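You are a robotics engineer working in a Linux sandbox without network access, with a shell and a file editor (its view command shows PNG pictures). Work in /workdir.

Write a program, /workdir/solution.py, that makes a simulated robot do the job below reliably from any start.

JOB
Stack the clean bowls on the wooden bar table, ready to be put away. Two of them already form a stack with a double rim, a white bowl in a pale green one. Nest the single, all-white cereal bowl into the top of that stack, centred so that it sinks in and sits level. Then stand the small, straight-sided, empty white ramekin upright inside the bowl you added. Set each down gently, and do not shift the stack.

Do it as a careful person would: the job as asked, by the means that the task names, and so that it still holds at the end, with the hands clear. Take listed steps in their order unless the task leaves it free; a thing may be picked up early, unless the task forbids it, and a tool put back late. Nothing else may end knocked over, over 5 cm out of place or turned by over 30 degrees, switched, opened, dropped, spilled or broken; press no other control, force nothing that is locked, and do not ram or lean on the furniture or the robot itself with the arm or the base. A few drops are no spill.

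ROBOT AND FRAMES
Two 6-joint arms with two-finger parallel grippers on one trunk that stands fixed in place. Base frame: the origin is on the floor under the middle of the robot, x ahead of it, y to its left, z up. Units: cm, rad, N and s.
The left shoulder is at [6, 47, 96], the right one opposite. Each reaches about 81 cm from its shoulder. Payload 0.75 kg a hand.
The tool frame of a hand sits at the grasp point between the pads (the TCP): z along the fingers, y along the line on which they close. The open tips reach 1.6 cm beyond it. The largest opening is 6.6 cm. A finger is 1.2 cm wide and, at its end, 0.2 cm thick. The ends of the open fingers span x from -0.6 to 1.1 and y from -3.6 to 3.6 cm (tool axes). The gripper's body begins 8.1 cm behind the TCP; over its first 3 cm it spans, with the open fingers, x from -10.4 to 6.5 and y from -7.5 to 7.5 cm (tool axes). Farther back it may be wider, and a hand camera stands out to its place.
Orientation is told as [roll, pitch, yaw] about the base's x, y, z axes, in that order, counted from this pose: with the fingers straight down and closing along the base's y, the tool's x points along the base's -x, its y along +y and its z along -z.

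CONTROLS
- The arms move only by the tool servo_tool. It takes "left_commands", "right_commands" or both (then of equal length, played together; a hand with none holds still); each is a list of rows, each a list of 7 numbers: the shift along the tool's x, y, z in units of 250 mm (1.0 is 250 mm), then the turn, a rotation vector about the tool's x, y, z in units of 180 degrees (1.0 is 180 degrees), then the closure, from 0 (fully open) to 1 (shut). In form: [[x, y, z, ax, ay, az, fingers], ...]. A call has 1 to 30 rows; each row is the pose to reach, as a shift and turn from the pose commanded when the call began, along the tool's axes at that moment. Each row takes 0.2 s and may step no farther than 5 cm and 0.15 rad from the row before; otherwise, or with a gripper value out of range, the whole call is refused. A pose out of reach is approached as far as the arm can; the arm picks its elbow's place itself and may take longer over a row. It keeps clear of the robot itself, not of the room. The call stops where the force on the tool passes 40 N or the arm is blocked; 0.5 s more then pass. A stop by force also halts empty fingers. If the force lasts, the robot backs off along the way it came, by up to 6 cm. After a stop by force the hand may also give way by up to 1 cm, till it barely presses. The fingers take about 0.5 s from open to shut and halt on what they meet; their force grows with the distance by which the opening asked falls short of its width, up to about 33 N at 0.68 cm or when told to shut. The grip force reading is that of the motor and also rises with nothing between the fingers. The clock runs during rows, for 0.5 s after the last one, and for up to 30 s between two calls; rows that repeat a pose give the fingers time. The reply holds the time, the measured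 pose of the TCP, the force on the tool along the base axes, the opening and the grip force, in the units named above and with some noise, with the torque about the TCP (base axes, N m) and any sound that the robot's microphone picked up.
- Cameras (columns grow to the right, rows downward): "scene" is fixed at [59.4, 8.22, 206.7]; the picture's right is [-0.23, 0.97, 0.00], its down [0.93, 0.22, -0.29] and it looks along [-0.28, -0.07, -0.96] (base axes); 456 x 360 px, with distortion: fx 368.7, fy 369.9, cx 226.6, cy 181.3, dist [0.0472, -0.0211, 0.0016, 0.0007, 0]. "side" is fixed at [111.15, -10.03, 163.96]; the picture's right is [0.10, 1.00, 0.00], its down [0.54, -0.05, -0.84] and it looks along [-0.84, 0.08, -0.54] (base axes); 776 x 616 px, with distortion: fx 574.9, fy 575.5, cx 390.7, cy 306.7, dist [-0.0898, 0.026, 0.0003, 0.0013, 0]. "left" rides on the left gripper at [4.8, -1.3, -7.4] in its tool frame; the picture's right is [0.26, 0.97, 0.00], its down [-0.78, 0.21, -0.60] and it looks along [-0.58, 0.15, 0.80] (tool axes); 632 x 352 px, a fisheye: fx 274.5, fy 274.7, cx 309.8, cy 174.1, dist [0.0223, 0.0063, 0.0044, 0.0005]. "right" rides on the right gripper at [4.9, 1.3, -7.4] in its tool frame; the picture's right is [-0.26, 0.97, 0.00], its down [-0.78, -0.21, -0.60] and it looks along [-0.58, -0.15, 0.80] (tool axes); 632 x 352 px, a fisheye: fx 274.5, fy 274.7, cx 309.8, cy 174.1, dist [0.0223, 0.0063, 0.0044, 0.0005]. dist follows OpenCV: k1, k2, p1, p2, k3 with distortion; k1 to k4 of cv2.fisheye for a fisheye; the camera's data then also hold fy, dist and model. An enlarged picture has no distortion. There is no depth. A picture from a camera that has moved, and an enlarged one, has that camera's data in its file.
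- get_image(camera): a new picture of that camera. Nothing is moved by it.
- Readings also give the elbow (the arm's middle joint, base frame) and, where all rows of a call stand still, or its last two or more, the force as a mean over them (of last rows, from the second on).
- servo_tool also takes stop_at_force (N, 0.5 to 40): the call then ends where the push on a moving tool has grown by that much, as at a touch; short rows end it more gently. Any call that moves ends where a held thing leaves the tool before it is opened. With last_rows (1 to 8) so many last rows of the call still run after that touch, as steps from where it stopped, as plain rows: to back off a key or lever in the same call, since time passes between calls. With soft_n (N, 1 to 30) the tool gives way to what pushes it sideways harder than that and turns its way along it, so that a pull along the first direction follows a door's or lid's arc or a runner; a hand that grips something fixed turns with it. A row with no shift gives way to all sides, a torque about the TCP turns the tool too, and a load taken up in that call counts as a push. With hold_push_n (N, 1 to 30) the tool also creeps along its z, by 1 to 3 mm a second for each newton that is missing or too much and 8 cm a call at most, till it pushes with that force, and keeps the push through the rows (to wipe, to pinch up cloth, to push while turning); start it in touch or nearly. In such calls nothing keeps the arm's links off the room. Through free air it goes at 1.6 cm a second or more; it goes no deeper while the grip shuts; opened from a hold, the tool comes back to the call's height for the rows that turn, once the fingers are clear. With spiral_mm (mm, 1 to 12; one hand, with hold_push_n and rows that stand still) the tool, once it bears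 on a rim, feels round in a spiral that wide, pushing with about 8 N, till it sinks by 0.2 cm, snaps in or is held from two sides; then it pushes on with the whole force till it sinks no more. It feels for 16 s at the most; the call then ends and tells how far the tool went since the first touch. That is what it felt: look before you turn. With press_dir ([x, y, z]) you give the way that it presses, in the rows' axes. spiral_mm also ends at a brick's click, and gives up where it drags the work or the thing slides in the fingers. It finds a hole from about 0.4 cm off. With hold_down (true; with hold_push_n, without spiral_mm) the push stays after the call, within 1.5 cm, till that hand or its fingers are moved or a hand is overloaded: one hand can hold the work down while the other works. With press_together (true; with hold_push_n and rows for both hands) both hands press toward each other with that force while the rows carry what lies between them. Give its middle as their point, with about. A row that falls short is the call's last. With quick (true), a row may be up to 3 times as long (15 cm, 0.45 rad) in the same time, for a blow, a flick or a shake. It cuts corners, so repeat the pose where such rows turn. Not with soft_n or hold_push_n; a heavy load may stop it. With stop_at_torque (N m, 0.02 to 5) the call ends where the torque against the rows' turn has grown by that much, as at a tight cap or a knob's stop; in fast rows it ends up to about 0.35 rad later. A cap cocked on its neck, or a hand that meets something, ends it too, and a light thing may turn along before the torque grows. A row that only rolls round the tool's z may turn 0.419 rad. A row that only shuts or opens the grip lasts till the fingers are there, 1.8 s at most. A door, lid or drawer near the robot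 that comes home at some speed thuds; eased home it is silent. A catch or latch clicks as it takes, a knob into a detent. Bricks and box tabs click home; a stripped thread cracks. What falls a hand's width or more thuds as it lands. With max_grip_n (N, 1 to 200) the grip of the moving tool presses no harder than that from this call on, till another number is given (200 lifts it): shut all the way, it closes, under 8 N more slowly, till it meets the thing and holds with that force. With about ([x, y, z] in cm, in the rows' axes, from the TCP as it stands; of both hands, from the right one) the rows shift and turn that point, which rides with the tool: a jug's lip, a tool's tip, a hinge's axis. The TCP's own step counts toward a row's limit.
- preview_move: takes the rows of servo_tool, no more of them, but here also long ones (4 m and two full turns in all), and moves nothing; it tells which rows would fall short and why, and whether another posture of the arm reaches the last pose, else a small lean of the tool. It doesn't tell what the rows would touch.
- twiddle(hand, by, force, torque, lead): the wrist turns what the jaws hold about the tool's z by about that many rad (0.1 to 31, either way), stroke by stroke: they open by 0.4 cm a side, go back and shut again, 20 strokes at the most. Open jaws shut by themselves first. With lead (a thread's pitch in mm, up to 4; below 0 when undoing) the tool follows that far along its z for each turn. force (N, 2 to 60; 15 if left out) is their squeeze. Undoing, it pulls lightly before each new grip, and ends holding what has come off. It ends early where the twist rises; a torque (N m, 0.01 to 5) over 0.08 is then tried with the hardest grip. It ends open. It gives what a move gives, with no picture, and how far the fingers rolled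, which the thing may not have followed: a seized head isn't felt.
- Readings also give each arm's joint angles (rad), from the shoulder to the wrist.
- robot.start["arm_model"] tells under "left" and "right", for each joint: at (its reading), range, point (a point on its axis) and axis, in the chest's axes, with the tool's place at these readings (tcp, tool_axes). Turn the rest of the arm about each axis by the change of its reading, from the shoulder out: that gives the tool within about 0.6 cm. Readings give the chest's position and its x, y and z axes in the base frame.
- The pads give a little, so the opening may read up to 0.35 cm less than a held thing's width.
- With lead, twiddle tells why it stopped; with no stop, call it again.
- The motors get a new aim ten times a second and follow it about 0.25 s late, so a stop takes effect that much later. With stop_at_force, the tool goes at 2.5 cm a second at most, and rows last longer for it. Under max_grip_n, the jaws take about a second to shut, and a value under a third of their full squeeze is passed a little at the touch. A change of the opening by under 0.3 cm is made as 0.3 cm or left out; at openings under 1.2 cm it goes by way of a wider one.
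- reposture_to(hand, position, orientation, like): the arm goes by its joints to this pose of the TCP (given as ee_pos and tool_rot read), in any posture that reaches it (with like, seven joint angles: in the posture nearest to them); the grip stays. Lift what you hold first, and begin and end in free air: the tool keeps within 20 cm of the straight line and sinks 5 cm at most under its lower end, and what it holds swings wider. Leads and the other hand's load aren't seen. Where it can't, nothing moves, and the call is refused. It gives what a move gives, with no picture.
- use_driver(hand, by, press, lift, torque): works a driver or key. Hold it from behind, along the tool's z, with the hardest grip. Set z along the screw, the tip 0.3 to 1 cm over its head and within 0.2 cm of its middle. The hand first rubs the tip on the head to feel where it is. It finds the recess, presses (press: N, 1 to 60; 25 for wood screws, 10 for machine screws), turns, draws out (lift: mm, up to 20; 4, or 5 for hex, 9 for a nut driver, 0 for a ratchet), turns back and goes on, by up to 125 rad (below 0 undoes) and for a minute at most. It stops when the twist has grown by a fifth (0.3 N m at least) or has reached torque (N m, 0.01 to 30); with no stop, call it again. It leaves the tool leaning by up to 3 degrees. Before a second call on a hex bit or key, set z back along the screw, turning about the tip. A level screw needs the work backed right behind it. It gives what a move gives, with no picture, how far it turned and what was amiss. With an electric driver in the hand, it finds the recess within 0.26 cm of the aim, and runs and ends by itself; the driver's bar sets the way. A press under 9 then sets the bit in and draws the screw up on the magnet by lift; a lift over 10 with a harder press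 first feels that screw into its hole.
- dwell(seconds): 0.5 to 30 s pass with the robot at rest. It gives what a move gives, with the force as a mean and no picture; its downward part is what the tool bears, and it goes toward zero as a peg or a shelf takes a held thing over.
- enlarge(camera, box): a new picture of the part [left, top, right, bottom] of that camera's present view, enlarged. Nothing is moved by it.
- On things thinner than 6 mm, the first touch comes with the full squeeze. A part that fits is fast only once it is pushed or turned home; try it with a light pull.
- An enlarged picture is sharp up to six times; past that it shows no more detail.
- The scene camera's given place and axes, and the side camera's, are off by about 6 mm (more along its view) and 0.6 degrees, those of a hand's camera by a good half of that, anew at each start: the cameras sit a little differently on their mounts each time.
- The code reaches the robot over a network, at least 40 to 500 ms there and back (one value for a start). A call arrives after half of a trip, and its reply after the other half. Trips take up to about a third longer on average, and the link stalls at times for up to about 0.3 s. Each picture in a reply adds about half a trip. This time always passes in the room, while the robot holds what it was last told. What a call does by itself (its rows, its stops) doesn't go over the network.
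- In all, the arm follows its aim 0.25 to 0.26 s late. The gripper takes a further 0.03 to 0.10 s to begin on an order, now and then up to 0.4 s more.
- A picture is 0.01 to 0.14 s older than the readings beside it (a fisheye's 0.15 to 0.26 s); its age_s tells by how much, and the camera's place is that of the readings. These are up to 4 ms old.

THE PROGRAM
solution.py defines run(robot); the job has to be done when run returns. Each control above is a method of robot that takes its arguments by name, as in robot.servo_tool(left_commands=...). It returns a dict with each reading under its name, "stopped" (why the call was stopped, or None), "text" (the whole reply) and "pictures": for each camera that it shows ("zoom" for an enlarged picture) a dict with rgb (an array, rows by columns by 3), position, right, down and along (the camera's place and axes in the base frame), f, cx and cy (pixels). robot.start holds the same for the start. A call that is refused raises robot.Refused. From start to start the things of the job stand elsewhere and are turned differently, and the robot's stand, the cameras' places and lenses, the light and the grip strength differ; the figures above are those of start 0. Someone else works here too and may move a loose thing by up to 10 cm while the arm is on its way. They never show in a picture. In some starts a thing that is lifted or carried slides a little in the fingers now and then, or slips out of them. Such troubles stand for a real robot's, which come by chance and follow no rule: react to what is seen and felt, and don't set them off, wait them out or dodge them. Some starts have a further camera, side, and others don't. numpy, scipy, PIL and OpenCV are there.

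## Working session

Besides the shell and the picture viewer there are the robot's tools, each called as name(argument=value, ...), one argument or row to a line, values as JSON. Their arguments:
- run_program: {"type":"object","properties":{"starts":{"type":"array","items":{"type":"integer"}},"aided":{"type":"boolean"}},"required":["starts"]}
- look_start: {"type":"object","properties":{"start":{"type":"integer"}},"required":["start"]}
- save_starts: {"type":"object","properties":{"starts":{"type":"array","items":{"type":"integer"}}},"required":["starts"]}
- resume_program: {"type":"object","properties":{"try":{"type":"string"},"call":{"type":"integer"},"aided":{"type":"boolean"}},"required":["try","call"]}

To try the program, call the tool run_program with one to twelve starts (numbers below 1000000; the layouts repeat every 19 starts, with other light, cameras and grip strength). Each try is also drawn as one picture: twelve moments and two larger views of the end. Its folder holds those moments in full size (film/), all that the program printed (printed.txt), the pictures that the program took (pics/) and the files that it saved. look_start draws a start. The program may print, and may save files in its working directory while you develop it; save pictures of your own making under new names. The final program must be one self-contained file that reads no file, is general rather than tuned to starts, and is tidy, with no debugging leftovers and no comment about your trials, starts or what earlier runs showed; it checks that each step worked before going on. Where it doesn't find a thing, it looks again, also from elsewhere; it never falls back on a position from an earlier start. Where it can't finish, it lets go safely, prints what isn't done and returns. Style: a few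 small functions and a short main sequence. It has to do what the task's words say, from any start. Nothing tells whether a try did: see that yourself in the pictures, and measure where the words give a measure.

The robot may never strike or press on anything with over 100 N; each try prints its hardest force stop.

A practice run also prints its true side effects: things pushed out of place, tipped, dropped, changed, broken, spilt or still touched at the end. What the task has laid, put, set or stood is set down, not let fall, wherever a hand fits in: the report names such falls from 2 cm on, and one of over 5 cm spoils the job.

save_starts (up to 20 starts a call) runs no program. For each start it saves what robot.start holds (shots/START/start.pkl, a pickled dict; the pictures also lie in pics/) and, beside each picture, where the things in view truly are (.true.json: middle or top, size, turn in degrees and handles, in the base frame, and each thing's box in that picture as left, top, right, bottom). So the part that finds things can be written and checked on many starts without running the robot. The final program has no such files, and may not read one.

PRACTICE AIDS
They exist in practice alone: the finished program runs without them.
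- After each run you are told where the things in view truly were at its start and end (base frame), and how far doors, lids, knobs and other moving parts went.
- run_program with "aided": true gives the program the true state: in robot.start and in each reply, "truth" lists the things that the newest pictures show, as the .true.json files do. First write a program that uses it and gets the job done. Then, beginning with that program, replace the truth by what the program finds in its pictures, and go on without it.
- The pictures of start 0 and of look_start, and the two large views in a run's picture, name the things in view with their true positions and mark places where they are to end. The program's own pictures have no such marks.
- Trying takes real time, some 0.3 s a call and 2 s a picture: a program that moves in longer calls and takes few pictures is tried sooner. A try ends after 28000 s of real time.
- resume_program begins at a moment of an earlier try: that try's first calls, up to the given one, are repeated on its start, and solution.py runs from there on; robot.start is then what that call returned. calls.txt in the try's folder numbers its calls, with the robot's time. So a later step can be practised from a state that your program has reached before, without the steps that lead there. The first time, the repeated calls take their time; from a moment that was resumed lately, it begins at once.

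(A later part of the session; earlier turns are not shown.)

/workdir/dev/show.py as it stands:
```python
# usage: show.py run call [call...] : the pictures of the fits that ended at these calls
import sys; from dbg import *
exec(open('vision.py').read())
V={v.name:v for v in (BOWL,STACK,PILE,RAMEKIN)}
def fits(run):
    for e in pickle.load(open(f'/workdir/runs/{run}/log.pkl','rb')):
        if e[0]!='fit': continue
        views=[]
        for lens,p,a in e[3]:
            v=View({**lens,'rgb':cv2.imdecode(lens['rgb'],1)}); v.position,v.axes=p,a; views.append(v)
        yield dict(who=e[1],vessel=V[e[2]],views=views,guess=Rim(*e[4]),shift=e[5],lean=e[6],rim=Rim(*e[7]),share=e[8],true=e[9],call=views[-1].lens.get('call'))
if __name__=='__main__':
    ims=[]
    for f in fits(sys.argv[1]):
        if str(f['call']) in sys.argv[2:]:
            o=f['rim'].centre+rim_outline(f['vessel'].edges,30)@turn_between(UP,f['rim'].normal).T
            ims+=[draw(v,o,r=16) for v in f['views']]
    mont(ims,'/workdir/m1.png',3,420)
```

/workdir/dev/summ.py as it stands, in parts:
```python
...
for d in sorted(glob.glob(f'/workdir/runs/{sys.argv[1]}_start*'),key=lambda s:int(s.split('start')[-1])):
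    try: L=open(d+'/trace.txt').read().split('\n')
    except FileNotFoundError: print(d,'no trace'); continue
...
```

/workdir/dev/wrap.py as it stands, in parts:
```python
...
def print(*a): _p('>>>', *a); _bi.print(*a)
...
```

```bash
cd /workdir/dev; python3 summ.py 022
```

```text
== 022_start36 t332.3 grip 34.0
 tou b#72 z9.5 t1 s.60 | z6.5 t1 y-67 [51.0,12.0]y90
 nes b#80 z8.9 t1 s.62 | z5.8 t2 y-66 [51.0,12.0]y90
 tou b#113 z8.3 t2 s.63 | z5.3 t1 y-51 [51.1,11.9]y92
 loc b#134 z8.2 t1 s.73 | z5.1 t0 y-52 [51.1,11.9]y92
 tou r#200 z7.8 t1 s.39 | z5.5 t1 y-146 [51.0,11.9]y91
 sta r#204 z7.7 t1 s.38 | z5.5 t0 y-146 [51.0,11.9]y91
 loc r#219 z7.7 t1 s.60 | z5.5 t0 y-148 [50.9,11.8]y90
== 022_start37 t487.2 grip 22.6
 tou b#79 z9.1 t1 s.64 | z6.0 t1 y123 [51.0,12.0]y90
 nes b#87 z8.2 t1 s.67 | z5.1 t0 y126 [51.0,12.0]y90
 loc b#100 z8.2 t1 s.84 | z5.1 t0 y126 [51.0,12.0]y90
   #103 t135.6 pick >>> Looking again: the ramekin is no longer where it was.
 loc r#121 z10.7 t8 s.06 | z2.1 t0 y-76 [51.0,12.0]y90
   #152 t209.1 carry >>> Looking again: a move was stopped: stopped in row 4 (left hand): the held thing left the to
 loc r#168 z10.7 t9 s.06 | z2.1 t0 y-92 [51.0,12.0]y90
 tou r#242 z7.7 t4 s.50 | z5.5 t4 y-74 [51.0,12.0]y90
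 sta r#246 z7.7 t5 s.46 | z5.5 t4 y-74 [50.9,12.0]y90
 tak r#259 z10.5 t10 s.43 | z8.3 t10 y-81 
 tou r#282 z7.8 t4 s.51 | z5.5 t4 y-81 [50.9,11.8]y85
 sta r#286 z7.7 t5 s.50 | z5.5 t5 y-81 [50.9,11.8]y85
 tou r#331 z7.8 t4 s.53 | z5.5 t4 y-83 [50.9,11.9]y84
 sta r#335 z7.7 t4 s.52 | z5.5 t4 y-83 [50.9,11.9]y84
 loc r#352 z7.7 t5 s.88 | z5.5 t4 y-84 [50.9,11.9]y84
== 022_start38 t280.6 grip 33.9
 tou b#83 z9.4 t1 s.71 | z6.3 t1 y104 [51.0,17.0]y90
 nes b#91 z8.9 t1 s.72 | z5.8 t1 y104 [51.0,17.0]y90
 tou b#128 z8.9 t0 s.74 | z5.8 t1 y112 [51.1,17.0]y89
 tou b#155 z8.2 t0 s.68 | z5.1 t0 y88 [51.1,17.0]y88
 loc b#175 z8.2 t0 s.83 | z5.1 t0 y88 [51.1,17.0]y88
 tou r#244 z7.8 t3 s.51 | z5.5 t3 y13 [51.1,17.0]y88
 sta r#248 z7.8 t4 s.49 | z5.5 t4 y14 [51.1,17.0]y88
 loc r#264 z7.7 t4 s.76 | z5.4 t5 y13 [51.1,16.9]y87
== 022_start39 t320.6 grip 33.6
   #16 t22.5 pick >>> Looking again: the bowl is no longer where it was.
 loc b#36 z7.2 t2 s.66 | z3.1 t0 y89 [56.0,17.0,104.0]y90
 tou b#105 z9.3 t1 s.83 | z6.3 t1 y111 [56.0,17.0]y90
 nes b#113 z8.9 t1 s.82 | z5.8 t1 y114 [55.8,17.2]y91
 tou b#145 z8.6 t1 s.82 | z5.5 t1 y129 [56.1,16.9]y93
 loc b#163 z8.2 t1 s.90 | z5.1 t1 y129 [56.1,16.9]y93
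 tou r#230 z7.8 t1 s.58 | z5.5 t0 y-2 [56.0,16.9]y93
 sta r#234 z7.8 t1 s.58 | z5.5 t1 y-2 [55.9,16.9,104.2]y93
 loc r#250 z7.7 t1 s.87 | z5.5 t2 y-3 [56.0,16.8]y91
== 022_start40 t486.6 grip 33.6
 tou b#79 z9.2 t2 s.79 | z6.1 t2 y-62 [50.9,17.0]y90
 nes b#88 z8.5 t4 s.82 | z5.4 t5 y-55 [50.7,17.1]y89
 tak b#96 z9.5 t19 s.84 | z6.5 t20 y-56 
   #97 t108.9 centre >>> Looking again: a move was stopped: stopped in row 4 (left hand): the held thing left the to
 loc b#113 z9.1 t18 s.86 | z6.2 t19 y-54 [50.9,16.9]y90
   #155 t183.1 lower >>> Looking again: the fingers could not be set on the bowl.
 loc b#169 z9.1 t18 s.86 | z6.2 t19 y-54 [50.9,16.9]y90
   #207 t249.0 pick >>> Looking again: the fingers could not be set on the bowl.
 loc b#224 z9.1 t18 s.86 | z6.2 t19 y-54 [50.9,16.9]y90
   #261 t316.5 pick >>> Looking again: the fingers could not be set on the bowl.
 loc b#279 z9.1 t18 s.87 | z6.2 t19 y-54 [50.9,16.9]y90
   #319 t389.7 pick >>> Looking again: the fingers could not be set on the bowl.
 loc b#336 z9.1 t18 s.87 | z6.2 t19 y-54 [50.9,16.9]y90
   #373 t458.2 pick >>> Looking again: the fingers could not be set on the bowl.
 loc b#391 z9.1 t18 s.87 | z6.2 t19 y-54 [50.9,16.9]y90
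   #388 t480.6 withdraw >>> Not put in place: the bowl and the ramekin; the bowl could not be seated.
== 022_start48 t170.1 grip 33.5
    >>> NOSIDE
 tak b#40 z11.1 t18 s.90 | z8.3 t18 y102 
 tou b#74 z9.1 t2 s.83 | z6.1 t1 y118 [50.8,7.1,104.2]y90
 nes b#84 z8.1 t1 s.84 | z5.1 t0 y123 [50.5,7.2]y87
 loc b#97 z8.1 t1 s.97 | z5.1 t0 y123 
   #126 t142.8 carry >>> Looking again: a move was stopped: stopped in row 8 (left hand): the held thing left the to
 loc r#141 z8.7 t23 s.09 | z-97.9 t0 y-170 
   #139 t161.8 withdraw >>> Not put in place: the ramekin; the ramekin is not to be seen.
== 022_start49 t295.2 grip 21.6
    >>> NOSIDE
 tou b#67 z9.3 t2 s.60 | z6.2 t1 y112 [46.0,12.0]y90
 nes b#74 z9.0 t3 s.60 | z5.9 t3 y111 [45.7,12.1]y88
 tou b#105 z8.7 t3 s.55 | z5.6 t2 y128 [46.0,11.8]y91
 loc b#124 z8.2 t1 s.85 | z5.1 t0 y127 [45.9,11.9]y91
 tou r#195 z7.3 t2 s.32 | z5.5 t2 y102 [45.9,11.8]y92
 sta r#198 z7.0 t4 s.33 | z5.5 t3 y102 [45.9,11.9]y92
 loc r#213 z7.8 t4 s.84 | z5.5 t4 y102 [45.9,11.8]y92
== 022_start51 t266.3 grip 33.7
    >>> NOSIDE
 tak b#36 z10.0 t11 s.63 | z7.1 t9 y96 
   #37 t47.5 carry >>> Looking again: a move was stopped: stopped in row 12 (left hand): the held thing left the t
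 loc b#53 z6.9 t3 s.59 | z3.1 t0 y100 
 tou b#114 z8.6 t1 s.65 | z5.5 t1 y50 [46.0,7.0]y90
 nes b#122 z8.3 t2 s.76 | z5.2 t2 y53 [45.8,7.1]y89
 loc b#135 z8.3 t2 s.88 | z5.2 t2 y53 [45.8,7.1]y89
 tou r#196 z7.9 t1 s.50 | z5.6 t1 y-153 [45.7,7.1]y89
 sta r#199 z7.8 t2 s.51 | z5.5 t2 y-153 [45.7,7.1]y89
 loc r#214 z7.7 t3 s.85 | z5.5 t3 y-154 [45.7,7.1]y88
```

```bash
cd /workdir/runs; sh(){ awk -v a="#$2 " -v b="#$3 " 'index($0,a){p=1} p{print} p&&index($0,b){exit}' $1/trace.txt | grep -v outline | sed -E 's/ sc,si,ri//; s/ err .*//; s/ share ([0-9.]+) \[[^]]*\]/ s\1/; s/ +/ /g; s/stopped in (row [0-9]+).*/\1 SLIP/' | cut -c1-140; echo; }; sh 022_start48 114 127 | grep -v hoist; for d in 01[2-4]_start* 02*_start*; do [ -f $d/trace.txt ] && grep -H "left the tool" $d/trace.txt | grep -v ">>>" | sed -E 's/\/trace.txt//; s/ F\[.*stopped in (row [0-9]+).*/ \1/; s/ +/ /g'; done; ls 022_start48/film
```

```text
 fit[pick] ramekin le#114 c[ 33.1 8.8 104.41] n[-0.03 -0.03] dg0.1 s0.69 | true [33.3, 9.1, 102.1] t0 y-4.0
#115 t129.0 take n4 d[0. 0. 0.] r0 p[29.31, 8.86, 103.51] F[0.8, -1.2, 7.9] w0.74 g33.5 q6 2.494 
#123 t138.8 take n5 d[ 1.14 -0.1 -1.64] r0 p[28.91, 9.34, 106.16] F[0.2, -0.7, -10.8] w0.71 g32.8 q6 2.524 
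 fit[take] ramekin sc,ri#125 c[ 32.7 10.2 107.03] n[-0.06 0.06] dg0.8 s0.49 | true [32.8, 10.0, 105.0] t5 y3.0
#126 t142.8 carry n9 d[ 5.16 -3.13 -5.65] r6 p[31.22, 9.08, 115.27] F[-3.0, 1.6, -2.6] w0.0 g23.5 q6 2.632 row 8 SLIP
>>> Looking again: a move was stopped: row 8 SLIP

012_start11:#183 t248.1 centre n4 d[ 0.19 0.34 -0.13] r11 p[38.88, 15.73, 111.66] row 3
013_start13:#102 t124.7 carry n9 d[ 3.27 0.14 -7.17] r2 p[27.24, 4.98, 112.66] row 6
020_start28:#40 t52.0 carry n10 d[-7.24 0.29 -6.36] r10 p[42.64, 8.89, 114.53] row 10
020_start28:#83 t111.5 carry n9 d[-4.97 -5.41 -5.34] r19 p[39.19, 16.41, 116.91] row 9
020_start28:#189 t240.6 take n5 d[-0.09 -0.87 -1.8 ] r0 p[49.52, 21.39, 113.33] row 5
020_start31:#42 t51.4 carry n13 d[-12.39 5.66 -2.2 ] r15 p[40.56, 10.53, 117.33] row 12
021_start28:#179 t220.2 carry n9 d[ 5.98 -3.03 -5.78] r5 p[35.92, 18.29, 112.18] row 5
022_start37:#152 t209.1 carry n9 d[ 4.08 -0.52 -6.76] r5 p[35.0, 8.18, 109.69] row 4
022_start40:#97 t108.9 centre n6 d[-0.29 -0.25 -0.28] r20 p[44.53, 21.71, 113.44] row 4
022_start48:#126 t142.8 carry n9 d[ 5.16 -3.13 -5.65] r6 p[31.22, 9.08, 115.27] row 8
022_start51:#37 t47.5 carry n12 d[-8.42 2.05 -9.07] r10 p[35.18, -0.07, 115.48] row 12
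00_0s.png
01_3s.png
02_8s.png
03_28s.png
04_45s.png
05_63s.png
06_74s.png
07_91s.png
08_111s.png
09_133s.png
10_151s.png
11_170s.png
```

View /workdir/runs/022_start48/film.png

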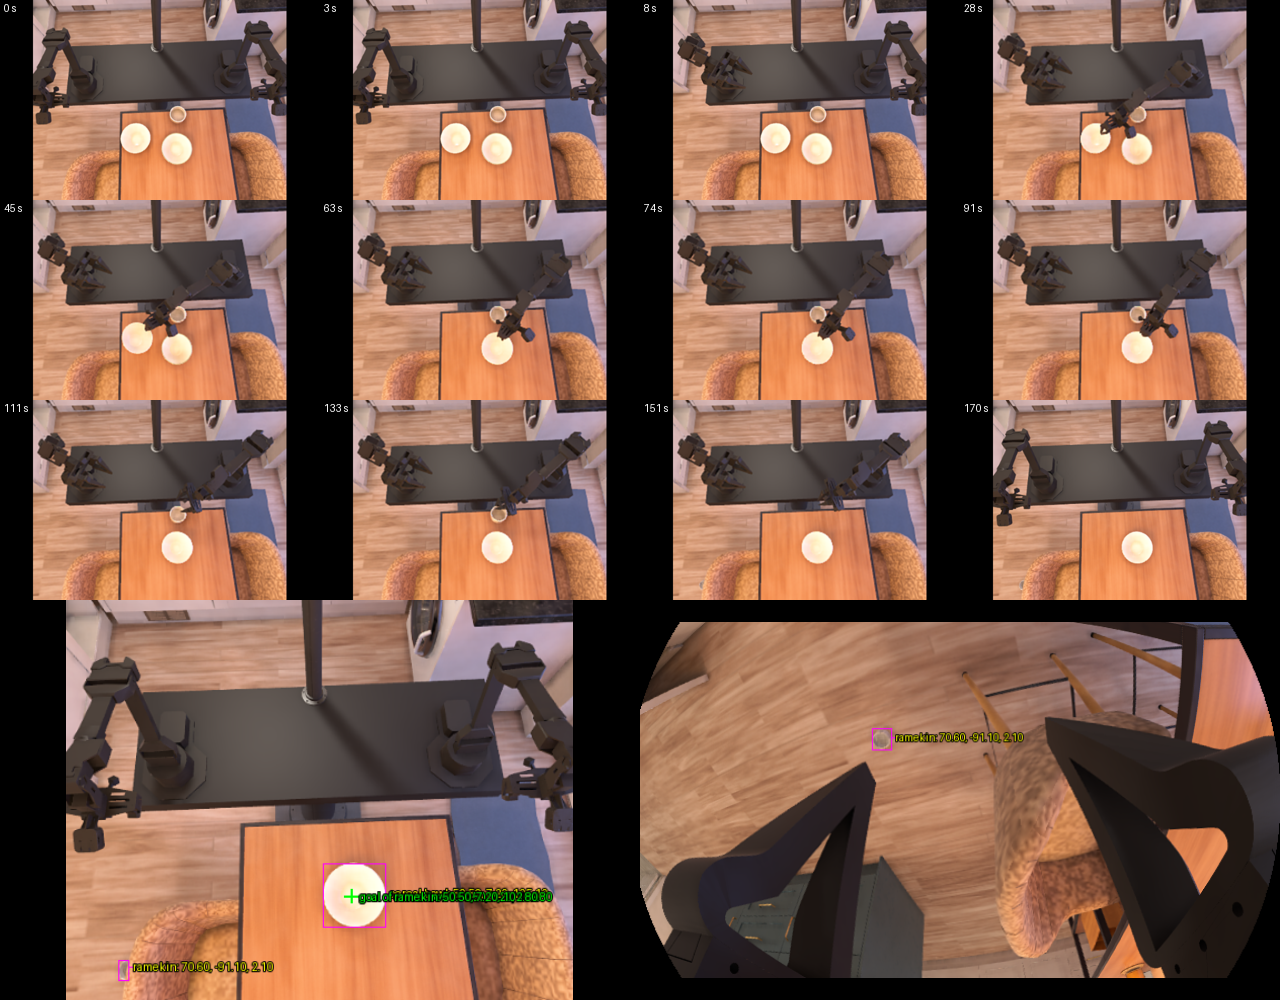

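```bash
cd /workdir/runs; python3 - <<'E'
import pickle,numpy as np,glob
np.set_printoptions(precision=1,suppress=True)
from scipy.spatial.transform import Rotation as R
for d in sorted(glob.glob('01[2-4]_start*')+glob.glob('02*_start*')):
    try: L=pickle.load(open(d+'/log.pkl','rb'))
    except FileNotFoundError: continue
    held=None; slip=None; stack=None
    for e in L:
        if e[0]=='call':
            if 'left_ee_pos' in e[3]:
                r=e[3]; A=R.from_euler('xyz',r['left_tool_rot']).as_matrix()*[-1,1,-1]; p=np.array(r['left_ee_pos'])
                if r['stopped'] and 'left the tool' in r['stopped']: slip=(held[0],p+A@held[1],A[:,1])
            for t in e[3].get('truth') or []:
                if t['name']=='pantry bowl': stack=np.array(t['top'])*[1,1,0]
        elif e[9] and e[1] in('take','carry','centre') and 'stack' not in e[2]: held=(e[2],(np.array(e[9]['centre'])-p)@A)
        elif e[9] and slip and e[1] in('locate','search'):
            print(d,slip[0],'at',slip[1]-stack,'out',slip[2][:2],'-> landed',np.array(e[9]['centre'])-stack,'t',e[9]['tilt']); slip=None
E
sh(){ awk -v a="#$2 " -v b="#$3 " 'index($0,a){p=1} p{print} p&&index($0,b){exit}' $1/trace.txt | grep -v outline | sed -E 's/ sc,si,ri//; s/ err .*//; s/ share ([0-9.]+) \[[^]]*\]/ s\1/; s/ +/ /g; s/stopped in (row [0-9]+).*/\1 SLIP/;s/ n3 d\[[^]]*\] r0//; s/ q6.*//' | cut -c1-130; echo; }; sh 022_start40 79 97;  sh 022_start40 113 155 | awk '!/ lower / || NR%4==0'
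```

```text
012_start11 bowl at [  0.1   0.5 107.6] out [-0.4  0.4] -> landed [  0.    0.  105.1] t 0
013_start13 ramekin at [-14.8  -2.6 110.8] out [-1.  0.] -> landed [-19.5  -2.6 102.1] t 1
020_start28 bowl at [ -8.8 -12.7 112.5] out [-0.6  0.7] -> landed [-14.9  -8.5 103.1] t 0
020_start28 bowl at [-13.3  -6.1 115. ] out [-0.6  0.6] -> landed [-14.6  -2.2 103.8] t 14
020_start28 bowl at [ -0.7   0.1 112. ] out [-0.8  0.5] -> landed [  0.    0.  105.1] t 0
020_start31 bowl at [ -0.5  -0.8 114.4] out [-0.6  0.7] -> landed [ -1.5  -0.8 106.9] t 30
021_start28 ramekin at [-16.6   2.4 111.4] out [-0.9 -0.4] -> landed [-21.3  -1.7 102.2] t 0
022_start37 ramekin at [-12.4  -3.  109.2] out [-1.  -0.2] -> landed [-13.5  -3.6 102.1] t 0
022_start40 bowl at [ -0.1   0.  109.1] out [-0.6  0.5] -> landed [ -1.1   0.6 106.2] t 19
022_start48 ramekin at [-15.5   2.7 114. ] out [-1.  -0.2] -> landed [ 20.1 -98.3   2.1] t 0
022_start51 bowl at [ -7.6 -13.  113.7] out [-0.5  0.7] -> landed [-10.9  -9.4 103.1] t 0
 fit[touch_down] bowl#79 c[ 50.82 15.88 109.19] n[-0.03 0.01] dg0.0 s0.79 | true [50.9, 16.8, 106.1] t2 y-62.0
#80 t89.6 slide_off n1 d[0. 0. 0.] r0 p[45.13, 21.04, 108.49] F[4.2, -2.4, 3.6] w0.89 g0.0
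#81 t90.9 hoist p[44.98, 21.15, 108.48] F[1.3, -1.8, -8.1] w0.89 g0.0
#82 t92.1 hoist p[45.01, 21.13, 108.54] F[5.3, -5.7, -5.6] w0.9 g0.1
#83 t93.4 hoist p[44.84, 21.22, 108.98] F[7.0, -6.3, -2.0] w0.97 g1.3
#84 t94.7 hoist p[44.71, 21.33, 109.44] F[13.9, -10.5, 5.5] w0.97 g0.5
#85 t96.6 slide_off n1 d[0. 0. 0.] r0 p[44.6, 21.25, 109.45] F[-6.0, 3.5, -3.8] w2.45 g0.1
 fit[nest_bowl] bowl#88 c[ 50.64 16.12 108.46] n[ 0.07 -0.03] dg0.8 s0.82 | true [50.4, 17.2, 105.4] t5 y-55.0
#89 t99.9 take n4 d[0. 0. 0.] r0 p[44.59, 21.31, 109.4] F[-1.3, 0.2, -0.6] w0.34 g32.7
#90 t101.1 hoist p[44.67, 21.42, 109.41] F[7.2, -6.0, -3.5] w0.34 g32.9
#91 t102.4 hoist p[44.6, 21.52, 109.83] F[13.4, -7.8, 0.4] w0.34 g32.8
#92 t103.7 hoist p[44.46, 21.62, 110.59] F[5.5, -3.1, -2.8] w0.36 g32.9
#93 t105.3 take n5 d[-0.11 -0.88 -1.79] r0 p[44.28, 21.69, 112.76] F[-2.2, 3.1, -12.1] w0.39 g32.8
 fit[take] bowl#96 c[ 50.26 16.24 109.45] n[ 0.3 -0.16] dg4.5 s0.84 | true [49.4, 17.7, 106.5] t20 y-56.0
#97 t108.9 centre n6 d[-0.29 -0.25 -0.28] r20 p[44.53, 21.71, 113.44] F[-5.9, 3.7, -7.4] w0.0 g23.7

 fit[locate] bowl#113 c[ 50.58 16.04 109.11] n[ 0.26 -0.17] dg0.4 s0.86 | true [49.8, 17.5, 106.2] t19 y-54.0
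 swing 0 pitch 0
#114 t134.8 pick n13 d[-14.8 -26.11 -6.09] r60 p[44.33, 21.1, 122.46] F[-16.5, 12.7, -20.0] w6.56 g0.1
 fit[pick] bowl le#115 c[ 49.65 17.18 109.73] n[ 0.31 -0.13] dg1.6 s0.63 | true [49.8, 17.5, 106.2] t19 y-54.0
#116 t137.5 pick n6 d[-0.52 1.93 4.89] r13 p[44.92, 21.08, 117.21] F[-15.8, 9.3, -13.9] w6.56 g0.1
 fit[pick] bowl le#117 c[ 49.96 17.17 109.73] n[ 0.31 -0.12] dg0.3 s0.54 | true [49.8, 17.5, 106.2] t19 y-54.0
#118 t139.4 pick n1 d[0. 0. 0.] r0 p[44.92, 21.11, 117.2] F[-20.2, 11.5, -18.2] w2.35 g0.1
#119 t140.8 pick n4 d[-0.35 0.4 2.85] r5 p[45.26, 21.07, 114.56] F[3.0, -1.8, 7.4] w2.35 g0.0
 fit[pick] bowl le#120 c[ 50.09 17.1 109.9 ] n[ 0.33 -0.11] dg0.2 s0.42 | true [49.8, 17.5, 106.2] t19 y-54.0
#123 t145.4 lower p[45.47, 20.92, 112.97] F[13.2, -8.8, 11.8] w2.35 g0.1
 fit[pick] bowl le#126 c[ 50.34 17.31 109.53] n[ 0.29 -0.13] dg0.5 s0.40 | true [49.8, 17.5, 106.2] t19 y-54.0
#127 t150.1 pick n4 d[-0.04 -0.02 -1.84] r1 p[45.27, 21.31, 114.88] F[-20.2, 11.3, -17.7] w2.35 g0.1
 fit[pick] bowl le#128 c[ 50.06 17.09 109.89] n[ 0.33 -0.1 ] dg0.5 s0.44 | true [49.8, 17.5, 106.2] t19 y-54.0
#131 t154.6 lower p[45.53, 21.17, 113.53] F[13.9, -9.1, 12.9] w2.35 g0.2
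 fit[pick] bowl le#135 c[ 50.31 17.25 109.62] n[ 0.31 -0.12] dg0.4 s0.39 | true [49.8, 17.5, 106.2] t19 y-54.0
#136 t160.5 pick n4 d[ 0.17 -0.04 -1.91] r1 p[45.36, 21.24, 114.16] F[-3.2, 3.1, -10.8] w2.35 g0.0
 fit[pick] bowl le#137 c[ 50.11 17.1 109.89] n[ 0.33 -0.1 ] dg0.4 s0.40 | true [49.8, 17.5, 106.2] t19 y-54.0
#139 t163.7 lower p[45.49, 21.14, 113.63] F[24.0, -13.4, 15.7] w2.35 g0.0
#143 t168.8 lower p[45.6, 21.07, 112.64] F[24.1, -13.5, 14.3] w2.35 g0.0
 fit[pick] bowl le#145 c[ 50.28 17.25 109.62] n[ 0.31 -0.12] dg0.3 s0.39 | true [49.8, 17.5, 106.2] t19 y-54.0
#146 t172.2 pick n4 d[ 0.1 -0.15 -1.77] r1 p[45.12, 21.37, 115.04] F[-13.3, 7.3, -13.6] w2.35 g0.1
 fit[pick] bowl le#147 c[ 50.06 17.12 109.86] n[ 0.33 -0.11] dg0.3 s0.42 | true [49.8, 17.5, 106.2] t19 y-54.0
#151 t178.0 lower p[45.38, 21.22, 113.7] F[19.6, -11.8, 14.3] w2.35 g0.0
#155 t183.1 lower p[45.49, 21.05, 112.37] F[23.7, -13.1, 13.9] w2.35 g0.0
```

```bash
cd /workdir/dev; grep -E "fit\[(take|carry|centre|touch_down|stand_ramekin)\] ram" ../runs/022_start{49,51}/trace.txt | sed -E 's/.*start([0-9]+)\/trace.txt: +fit/\1/; s/ramekin sc,ri//; s/ c\[.*dg/ dg/; s/true \[[^]]*\]//; s/ sage.*//; s/ +/ /g'; python3 show.py 022_start49 195 198 213
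```

```text
49[take] #151 dg0.8 share 0.42 [0.13 0.71] | t5 y87.0 err [-0.26 -0.43 0.01] 
49[carry] #154 dg0.3 share 0.37 [0.07 0.67] | t1 y89.0 err [-0.4 -0.45 -0.05] 
49[carry] #157 dg0.3 share 0.33 [0.05 0.61] | t1 y101.0 err [-0.6 -0.51 0.29] 
49[centre] #162 dg0.8 share 0.32 [0.03 0.6 ] | t3 y102.0 err [-0.19 0.02 -0.14] 
49[centre] #165 dg0.8 share 0.33 [0.04 0.61] | t3 y102.0 err [ 0.13 0.49 -0.74] 
49[centre] #168 dg0.5 share 0.32 [0.03 0.62] | t2 y102.0 err [-0.05 0.19 -0.39] 
49[centre] #171 dg0.0 share 0.33 [0.03 0.62] | t2 y101.0 err [-0.09 0.13 -0.41] 
49[centre] #174 dg0.0 share 0.33 [0.04 0.62] | t2 y101.0 err [-0.06 0.23 -0.4 ] 
49[touch_down] #195 dg0.2 share 0.32 [0.02 0.62] | t2 y102.0 err [-0.05 0.11 -0.31]
49[stand_ramekin] #198 dg0.5 share 0.33 [0.05 0.61] | t3 y102.0 err [ 0.05 0.34 -0.62]
51[take] #162 dg1.7 share 0.58 [0.59 0.59] | t1 y-169.0 err [-0.19 1.48 -0.02] 
51[carry] #165 dg0.2 share 0.58 [0.47 0.68] | t2 y-166.0 err [-0.41 1.37 -0.04] 
51[carry] #168 dg0.4 share 0.41 [0.65 0.16] | t1 y-153.0 err [-0.32 1.37 0.13] 
51[centre] #173 dg0.1 share 0.45 [0.63 0.27] | t2 y-153.0 err [-0.29 1.41 0.14] 
51[centre] #176 dg0.1 share 0.48 [0.33 0.62] | t2 y-153.0 err [-0.34 1.44 0.18] 
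51[centre] #179 dg0.1 share 0.44 [0.6 0.3] | t2 y-153.0 err [-0.32 1.41 0.1 ] 
51[touch_down] #196 dg0.1 share 0.50 [0.7 0.28] | t1 y-153.0 err [-0.23 1.43 0.18]
51[stand_ramekin] #199 dg0.2 share 0.51 [0.65 0.37] | t2 y-153.0 err [-0.29 1.48 0.18]
```

View /workdir/m1.png

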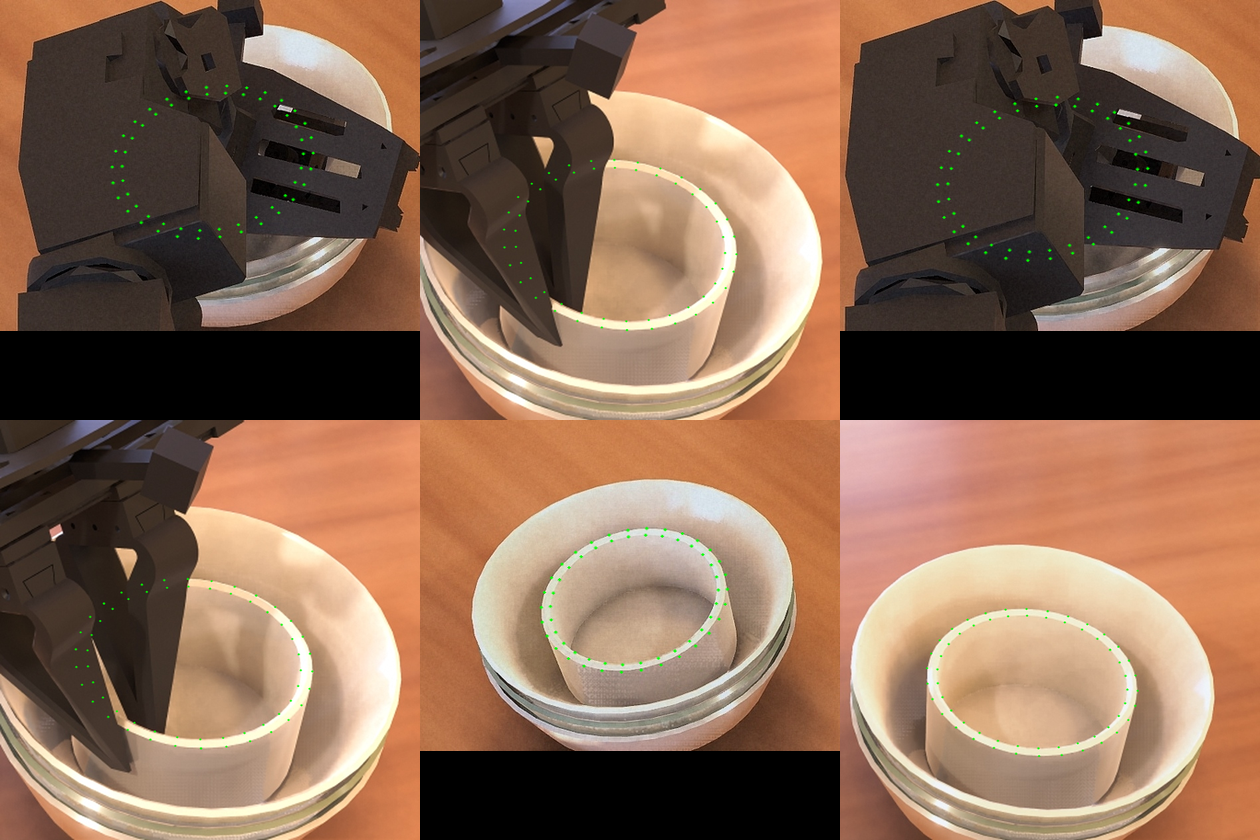

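```bash
cd /workdir/dev; cat vision.py
```

```text
"""Nest the single cereal bowl in the stack of two, then stand the ramekin inside it.

Every vessel is located by fitting a circle of known size to its rim. The left hand works and
steers its grasps by its own camera; the right hand's camera and the fixed ones guide the
setting down. Lengths are in cm, angles in rad, places in the base frame.
"""
from collections import namedtuple
from contextlib import suppress

import cv2
import numpy as np
from scipy.optimize import least_squares
from scipy.spatial.transform import Rotation

UP = np.array([0.0, 0.0, 1.0])
TABLE = 100.0

# edges: radii of the rim's edges, negative where the brighter side is the outer one.
Vessel = namedtuple("Vessel", "name edges height")
BOWL = Vessel("bowl", (7.35,), 6.2)
STACK = Vessel("stack", (7.35, 6.98), 7.1)
PILE = Vessel("stack of three", (7.35,), 8.2)
RAMEKIN = Vessel("ramekin", (4.29, -3.87), 4.25)
Rim = namedtuple("Rim", "centre normal")

# What each vessel goes into, how far its rim then lies above that one's, and how far above
# that seat the fingers may let it go.
Seat = namedtuple("Seat", "base height leeway")
SEATS = {BOWL: Seat(STACK, 1.0, 1.8), RAMEKIN: Seat(PILE, -0.45, 0.8)}
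SUNK = 0.6  # a vessel that lies less above its seat has sunk in

# The fingers pinch the wall at this radius, sloping with it and leaning along it. They reach
# deep for carrying; beside a nested vessel there is room for a shallow, narrow grip only.
Grip = namedtuple("Grip", "radius slope lean most_swing narrow")
GRIPS = {BOWL: Grip(7.2, np.radians(25), 0.0, 60, 2.4),
         RAMEKIN: Grip(4.08, 0.0, np.radians(35), 20, 1.7)}
DEEP, SHALLOW = 2.2, 1.4

OPEN = 6.6    # the fingers' widest opening
TIP = 1.6     # from the grasp point to the fingertips
HAND = 20.0   # from the wrist to the grasp point
REACH = 58.5  # the farthest from the shoulder that the wrist moves well
HAND_CORNERS = np.array([[0.3, 3.6, 1.6], [0, 5.2, -2], [0, 6.8, -5], [-3, 7.5, -8.1], [3, 7.5, -8.1],
                         [-10.4, 2.2, -8.1], [6.5, 2.5, -7.4]])

# From here the right hand's camera looks down on the table, clear of the left arm.
POST, POST_TURN = np.array([29.0, -20.0, 141.0]), [0.66, 1.01, -1.22]

# Corners of an open finger's outline in the tool frame, as the hand's camera sees it.
FINGER = np.array([[-0.73, 3.36, -1.4], [-0.18, 3.36, 1.6], [0.8, 3.36, 1.6],
                   [0.8, 3.56, 1.6], [1.46, 4.67, -1.4]])


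class Trouble(Exception):
    """A step didn't work."""


# ---------------------------------------------------------------- geometry

def unit(v):
    return v / np.linalg.norm(v, axis=-1, keepdims=True)


def turn(rotvec):
    return Rotation.from_rotvec(rotvec).as_matrix()


def orientation(roll_pitch_yaw):
    """The tool's axes as columns."""
    return Rotation.from_euler("xyz", roll_pitch_yaw).as_matrix() * [-1, 1, -1]


def turn_between(a, b):
    """The smallest rotation that takes direction a to direction b."""
    return Rotation.align_vectors([b], [a])[0].as_matrix()


def tilt(rim):
    return np.arccos(np.clip(rim.normal[2], -1, 1))


def gap(a, b):
    """Distance between two places, seen from above."""
    return np.linalg.norm((a - b)[:2])


# ---------------------------------------------------------------- seeing

class View:
    """A picture with its camera. An outline is an array of short strokes (pairs of points)
    that run with the brighter side on their left."""

    def __init__(self, picture):
        self.lens = picture
        self.position = np.array(picture["position"], float)
        self.axes = np.array([picture[k] for k in ("right", "down", "along")], float)
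        self.grey = picture["rgb"].astype(np.float32) @ np.float32([0.25, 0.25, 0.5])

    def pixels(self, points):
        x, y, z = np.moveaxis((points - self.position) @ self.axes.T, -1, 0)
        k, r = self.lens.get("dist"), np.hypot(x, y) + 1e-9
        if self.lens.get("model") == "fisheye":
            angle = np.arctan2(r, z)
            stretch = angle * np.polyval([*k[::-1], 1], angle ** 2) / r
            x, y = x * stretch, y * stretch
        else:
            x, y = x / np.maximum(z, 1), y / np.maximum(z, 1)
            if k is not None:
                r2 = np.minimum(x * x + y * y, 1.5)
                stretch = 1 + k[0] * r2 + k[1] * r2 ** 2 + 2 * (k[2] * y + k[3] * x)
                x, y = x * stretch + k[3] * r2, y * stretch + k[2] * r2
        f = self.lens["f"]
        return np.stack([f * x + self.lens["cx"], self.lens.get("fy", f) * y + self.lens["cy"]], -1)

    def scale(self, point):
        """Pixels per cm at that point."""
        return self.lens["f"] / np.linalg.norm(point - self.position)

    def trace(self, outline):
        """The strokes' pixels, their directions toward the brighter side, and their lengths."""
        ends = self.pixels(outline)
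        along = ends[..., 1, :] - ends[..., 0, :] + 1e-9
        return ends[..., 0, :], unit(along)[..., ::-1] * [1, -1], np.linalg.norm(along, axis=-1)

    def contrast(self, pixels, bright, blur):
        """The step in brightness at these pixels, toward bright and across it."""
        soft = cv2.GaussianBlur(self.grey, (0, 0), blur)
        slope = np.dstack(np.gradient(soft)[::-1]) * 2.5 * blur
        step = cv2.remap(slope, pixels.astype(np.float32), None, cv2.INTER_CUBIC)
        return (step * bright).sum(-1), (step[..., ::-1] * bright * [1, -1]).sum(-1)

    def match(self, outlines, blur, faint=10):
        """How well each outline lies on edges, from 0 to 1."""
        pixels, bright, length = self.trace(outlines)
        step, across = self.contrast(pixels, bright, max(blur, 0.8))
        clear = np.maximum(step - abs(across), 0) / (np.hypot(step, across) + faint)
        return np.average(clear, -1, np.sqrt(length))

    def edges(self, outline, reach):
        """The edge beside each stroke: its pixel, its direction and whether there is one."""
        pixels, bright, _ = self.trace(outline)
        line = pixels[:, None] + np.linspace(-reach, reach, 41)[:, None] * bright[:, None]
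        step, across = self.contrast(line, bright[:, None], 1.0)
        peak = np.arange(len(line)), step.argmax(1)
        there = (peak[1] % 40 > 0) & (step[peak] > 4) & (step[peak] > 2 * abs(across[peak]))
        return line[peak], bright, there


def fit_outline(views, outline, origin, shift, spin=(0, 0, 0)):
    """Move an outline onto the views' edges, by up to about shift along each axis and spin
    about each axis through origin. Gives the shift, the turn and the share that fits."""
    limit = np.r_[np.ones(3) * shift, spin] + 1e-6
    middle, lever = outline.mean((0, 1)), np.linalg.norm(outline - origin, axis=-1).mean()

    def placed(moves, strokes):
        points = (strokes.reshape(-1, 3) - origin) @ turn(moves[:, 3:]).transpose(0, 2, 1)
        return (points + origin + moves[:, None, :3]).reshape(len(moves), -1, 2, 3)

    random = np.random.default_rng(0)
    moves = random.uniform(-limit, limit, (4000, 6))
    blur = np.clip(max(shift, max(spin) * lever) / 6, 0.12, 0.8)
    while blur > 0.03:
        outlines = placed(moves, outline[::3])
        score = np.mean([v.match(outlines, blur * v.scale(middle)) for v in views], 0)
        best = moves[np.argsort(0.01 * ((moves / limit) ** 2).sum(1) - score)[:30]]
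        step = np.minimum(limit / 2, blur / np.repeat([1, lever], 3))
        moves = np.vstack([best, best.repeat(40, 0) + random.normal(0, step, (1200, 6))])
        blur *= 0.7

    def misses(move):
        strokes = placed(move[None], outline)[0]
        return np.concatenate([((v.pixels(strokes[:, 0]) - pixel) * bright).sum(1)[there]
                               for v, (pixel, bright, there) in zip(views, found)])

    move = best[0]
    for reach in (3, 3, 2.5, 2, 2, 2):
        found = [v.edges(placed(move[None], outline)[0], reach) for v in views]
        weight = 1 / np.hypot(1, misses(move) * 3 / reach)
        move = least_squares(lambda m: np.r_[weight * misses(m), m / limit], move, x_scale=limit).x
    share = (abs(misses(move)) < 1.2).sum() / (len(outline) * len(views))
    return move[:3], turn(move[3:]), share


def rim_outline(edges, count=120):
    angle = np.linspace(0, 2 * np.pi, count, endpoint=False)[:, None]
    rings = [(abs(r), angle + [0, np.sign(r) * 0.002]) for r in edges]
    return np.vstack([r * np.stack([np.cos(a), np.sin(a), 0 * a], -1) for r, a in rings])


def fit_rim(views, vessel, guess, shift, lean):
    """The vessel's rim near the guess, and the share of it that the views bear out."""
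    outline = guess.centre + rim_outline(vessel.edges) @ turn_between(UP, guess.normal).T
    moved, turned, share = fit_outline(views, outline, guess.centre, shift, (lean, lean, 0))
    return Rim(guess.centre + moved, turned @ guess.normal), share


def finger_outline():
    strokes = np.array([[a + t * (b - a), a + (t + 0.01) * (b - a)]
                        for a, b in (FINGER[[0, 1]], FINGER[[1, 2]], FINGER[[3, 4]])
                        for t in np.linspace(0.15, 0.85, 21)])
    return np.vstack([strokes, strokes[:, ::-1] * [1, -1, 1]])


def circles(view, vessel, count):
    """The likeliest places of such a rim on the table before the robot."""
    grid = np.mgrid[18:76:0.5, -40:46:0.5].reshape(2, -1).T
    places = np.c_[grid, np.full(len(grid), TABLE + vessel.height)]
    outlines = places[:, None, None] + rim_outline(vessel.edges[:1], 36)
    score = view.match(outlines, 0.3 * view.scale(places.mean(0)), faint=30)
    best = []
    for _ in range(count):
        best.append(places[score.argmax()])
        score[np.linalg.norm(places - best[-1], axis=1) < vessel.edges[0]] = -1
    return best
```

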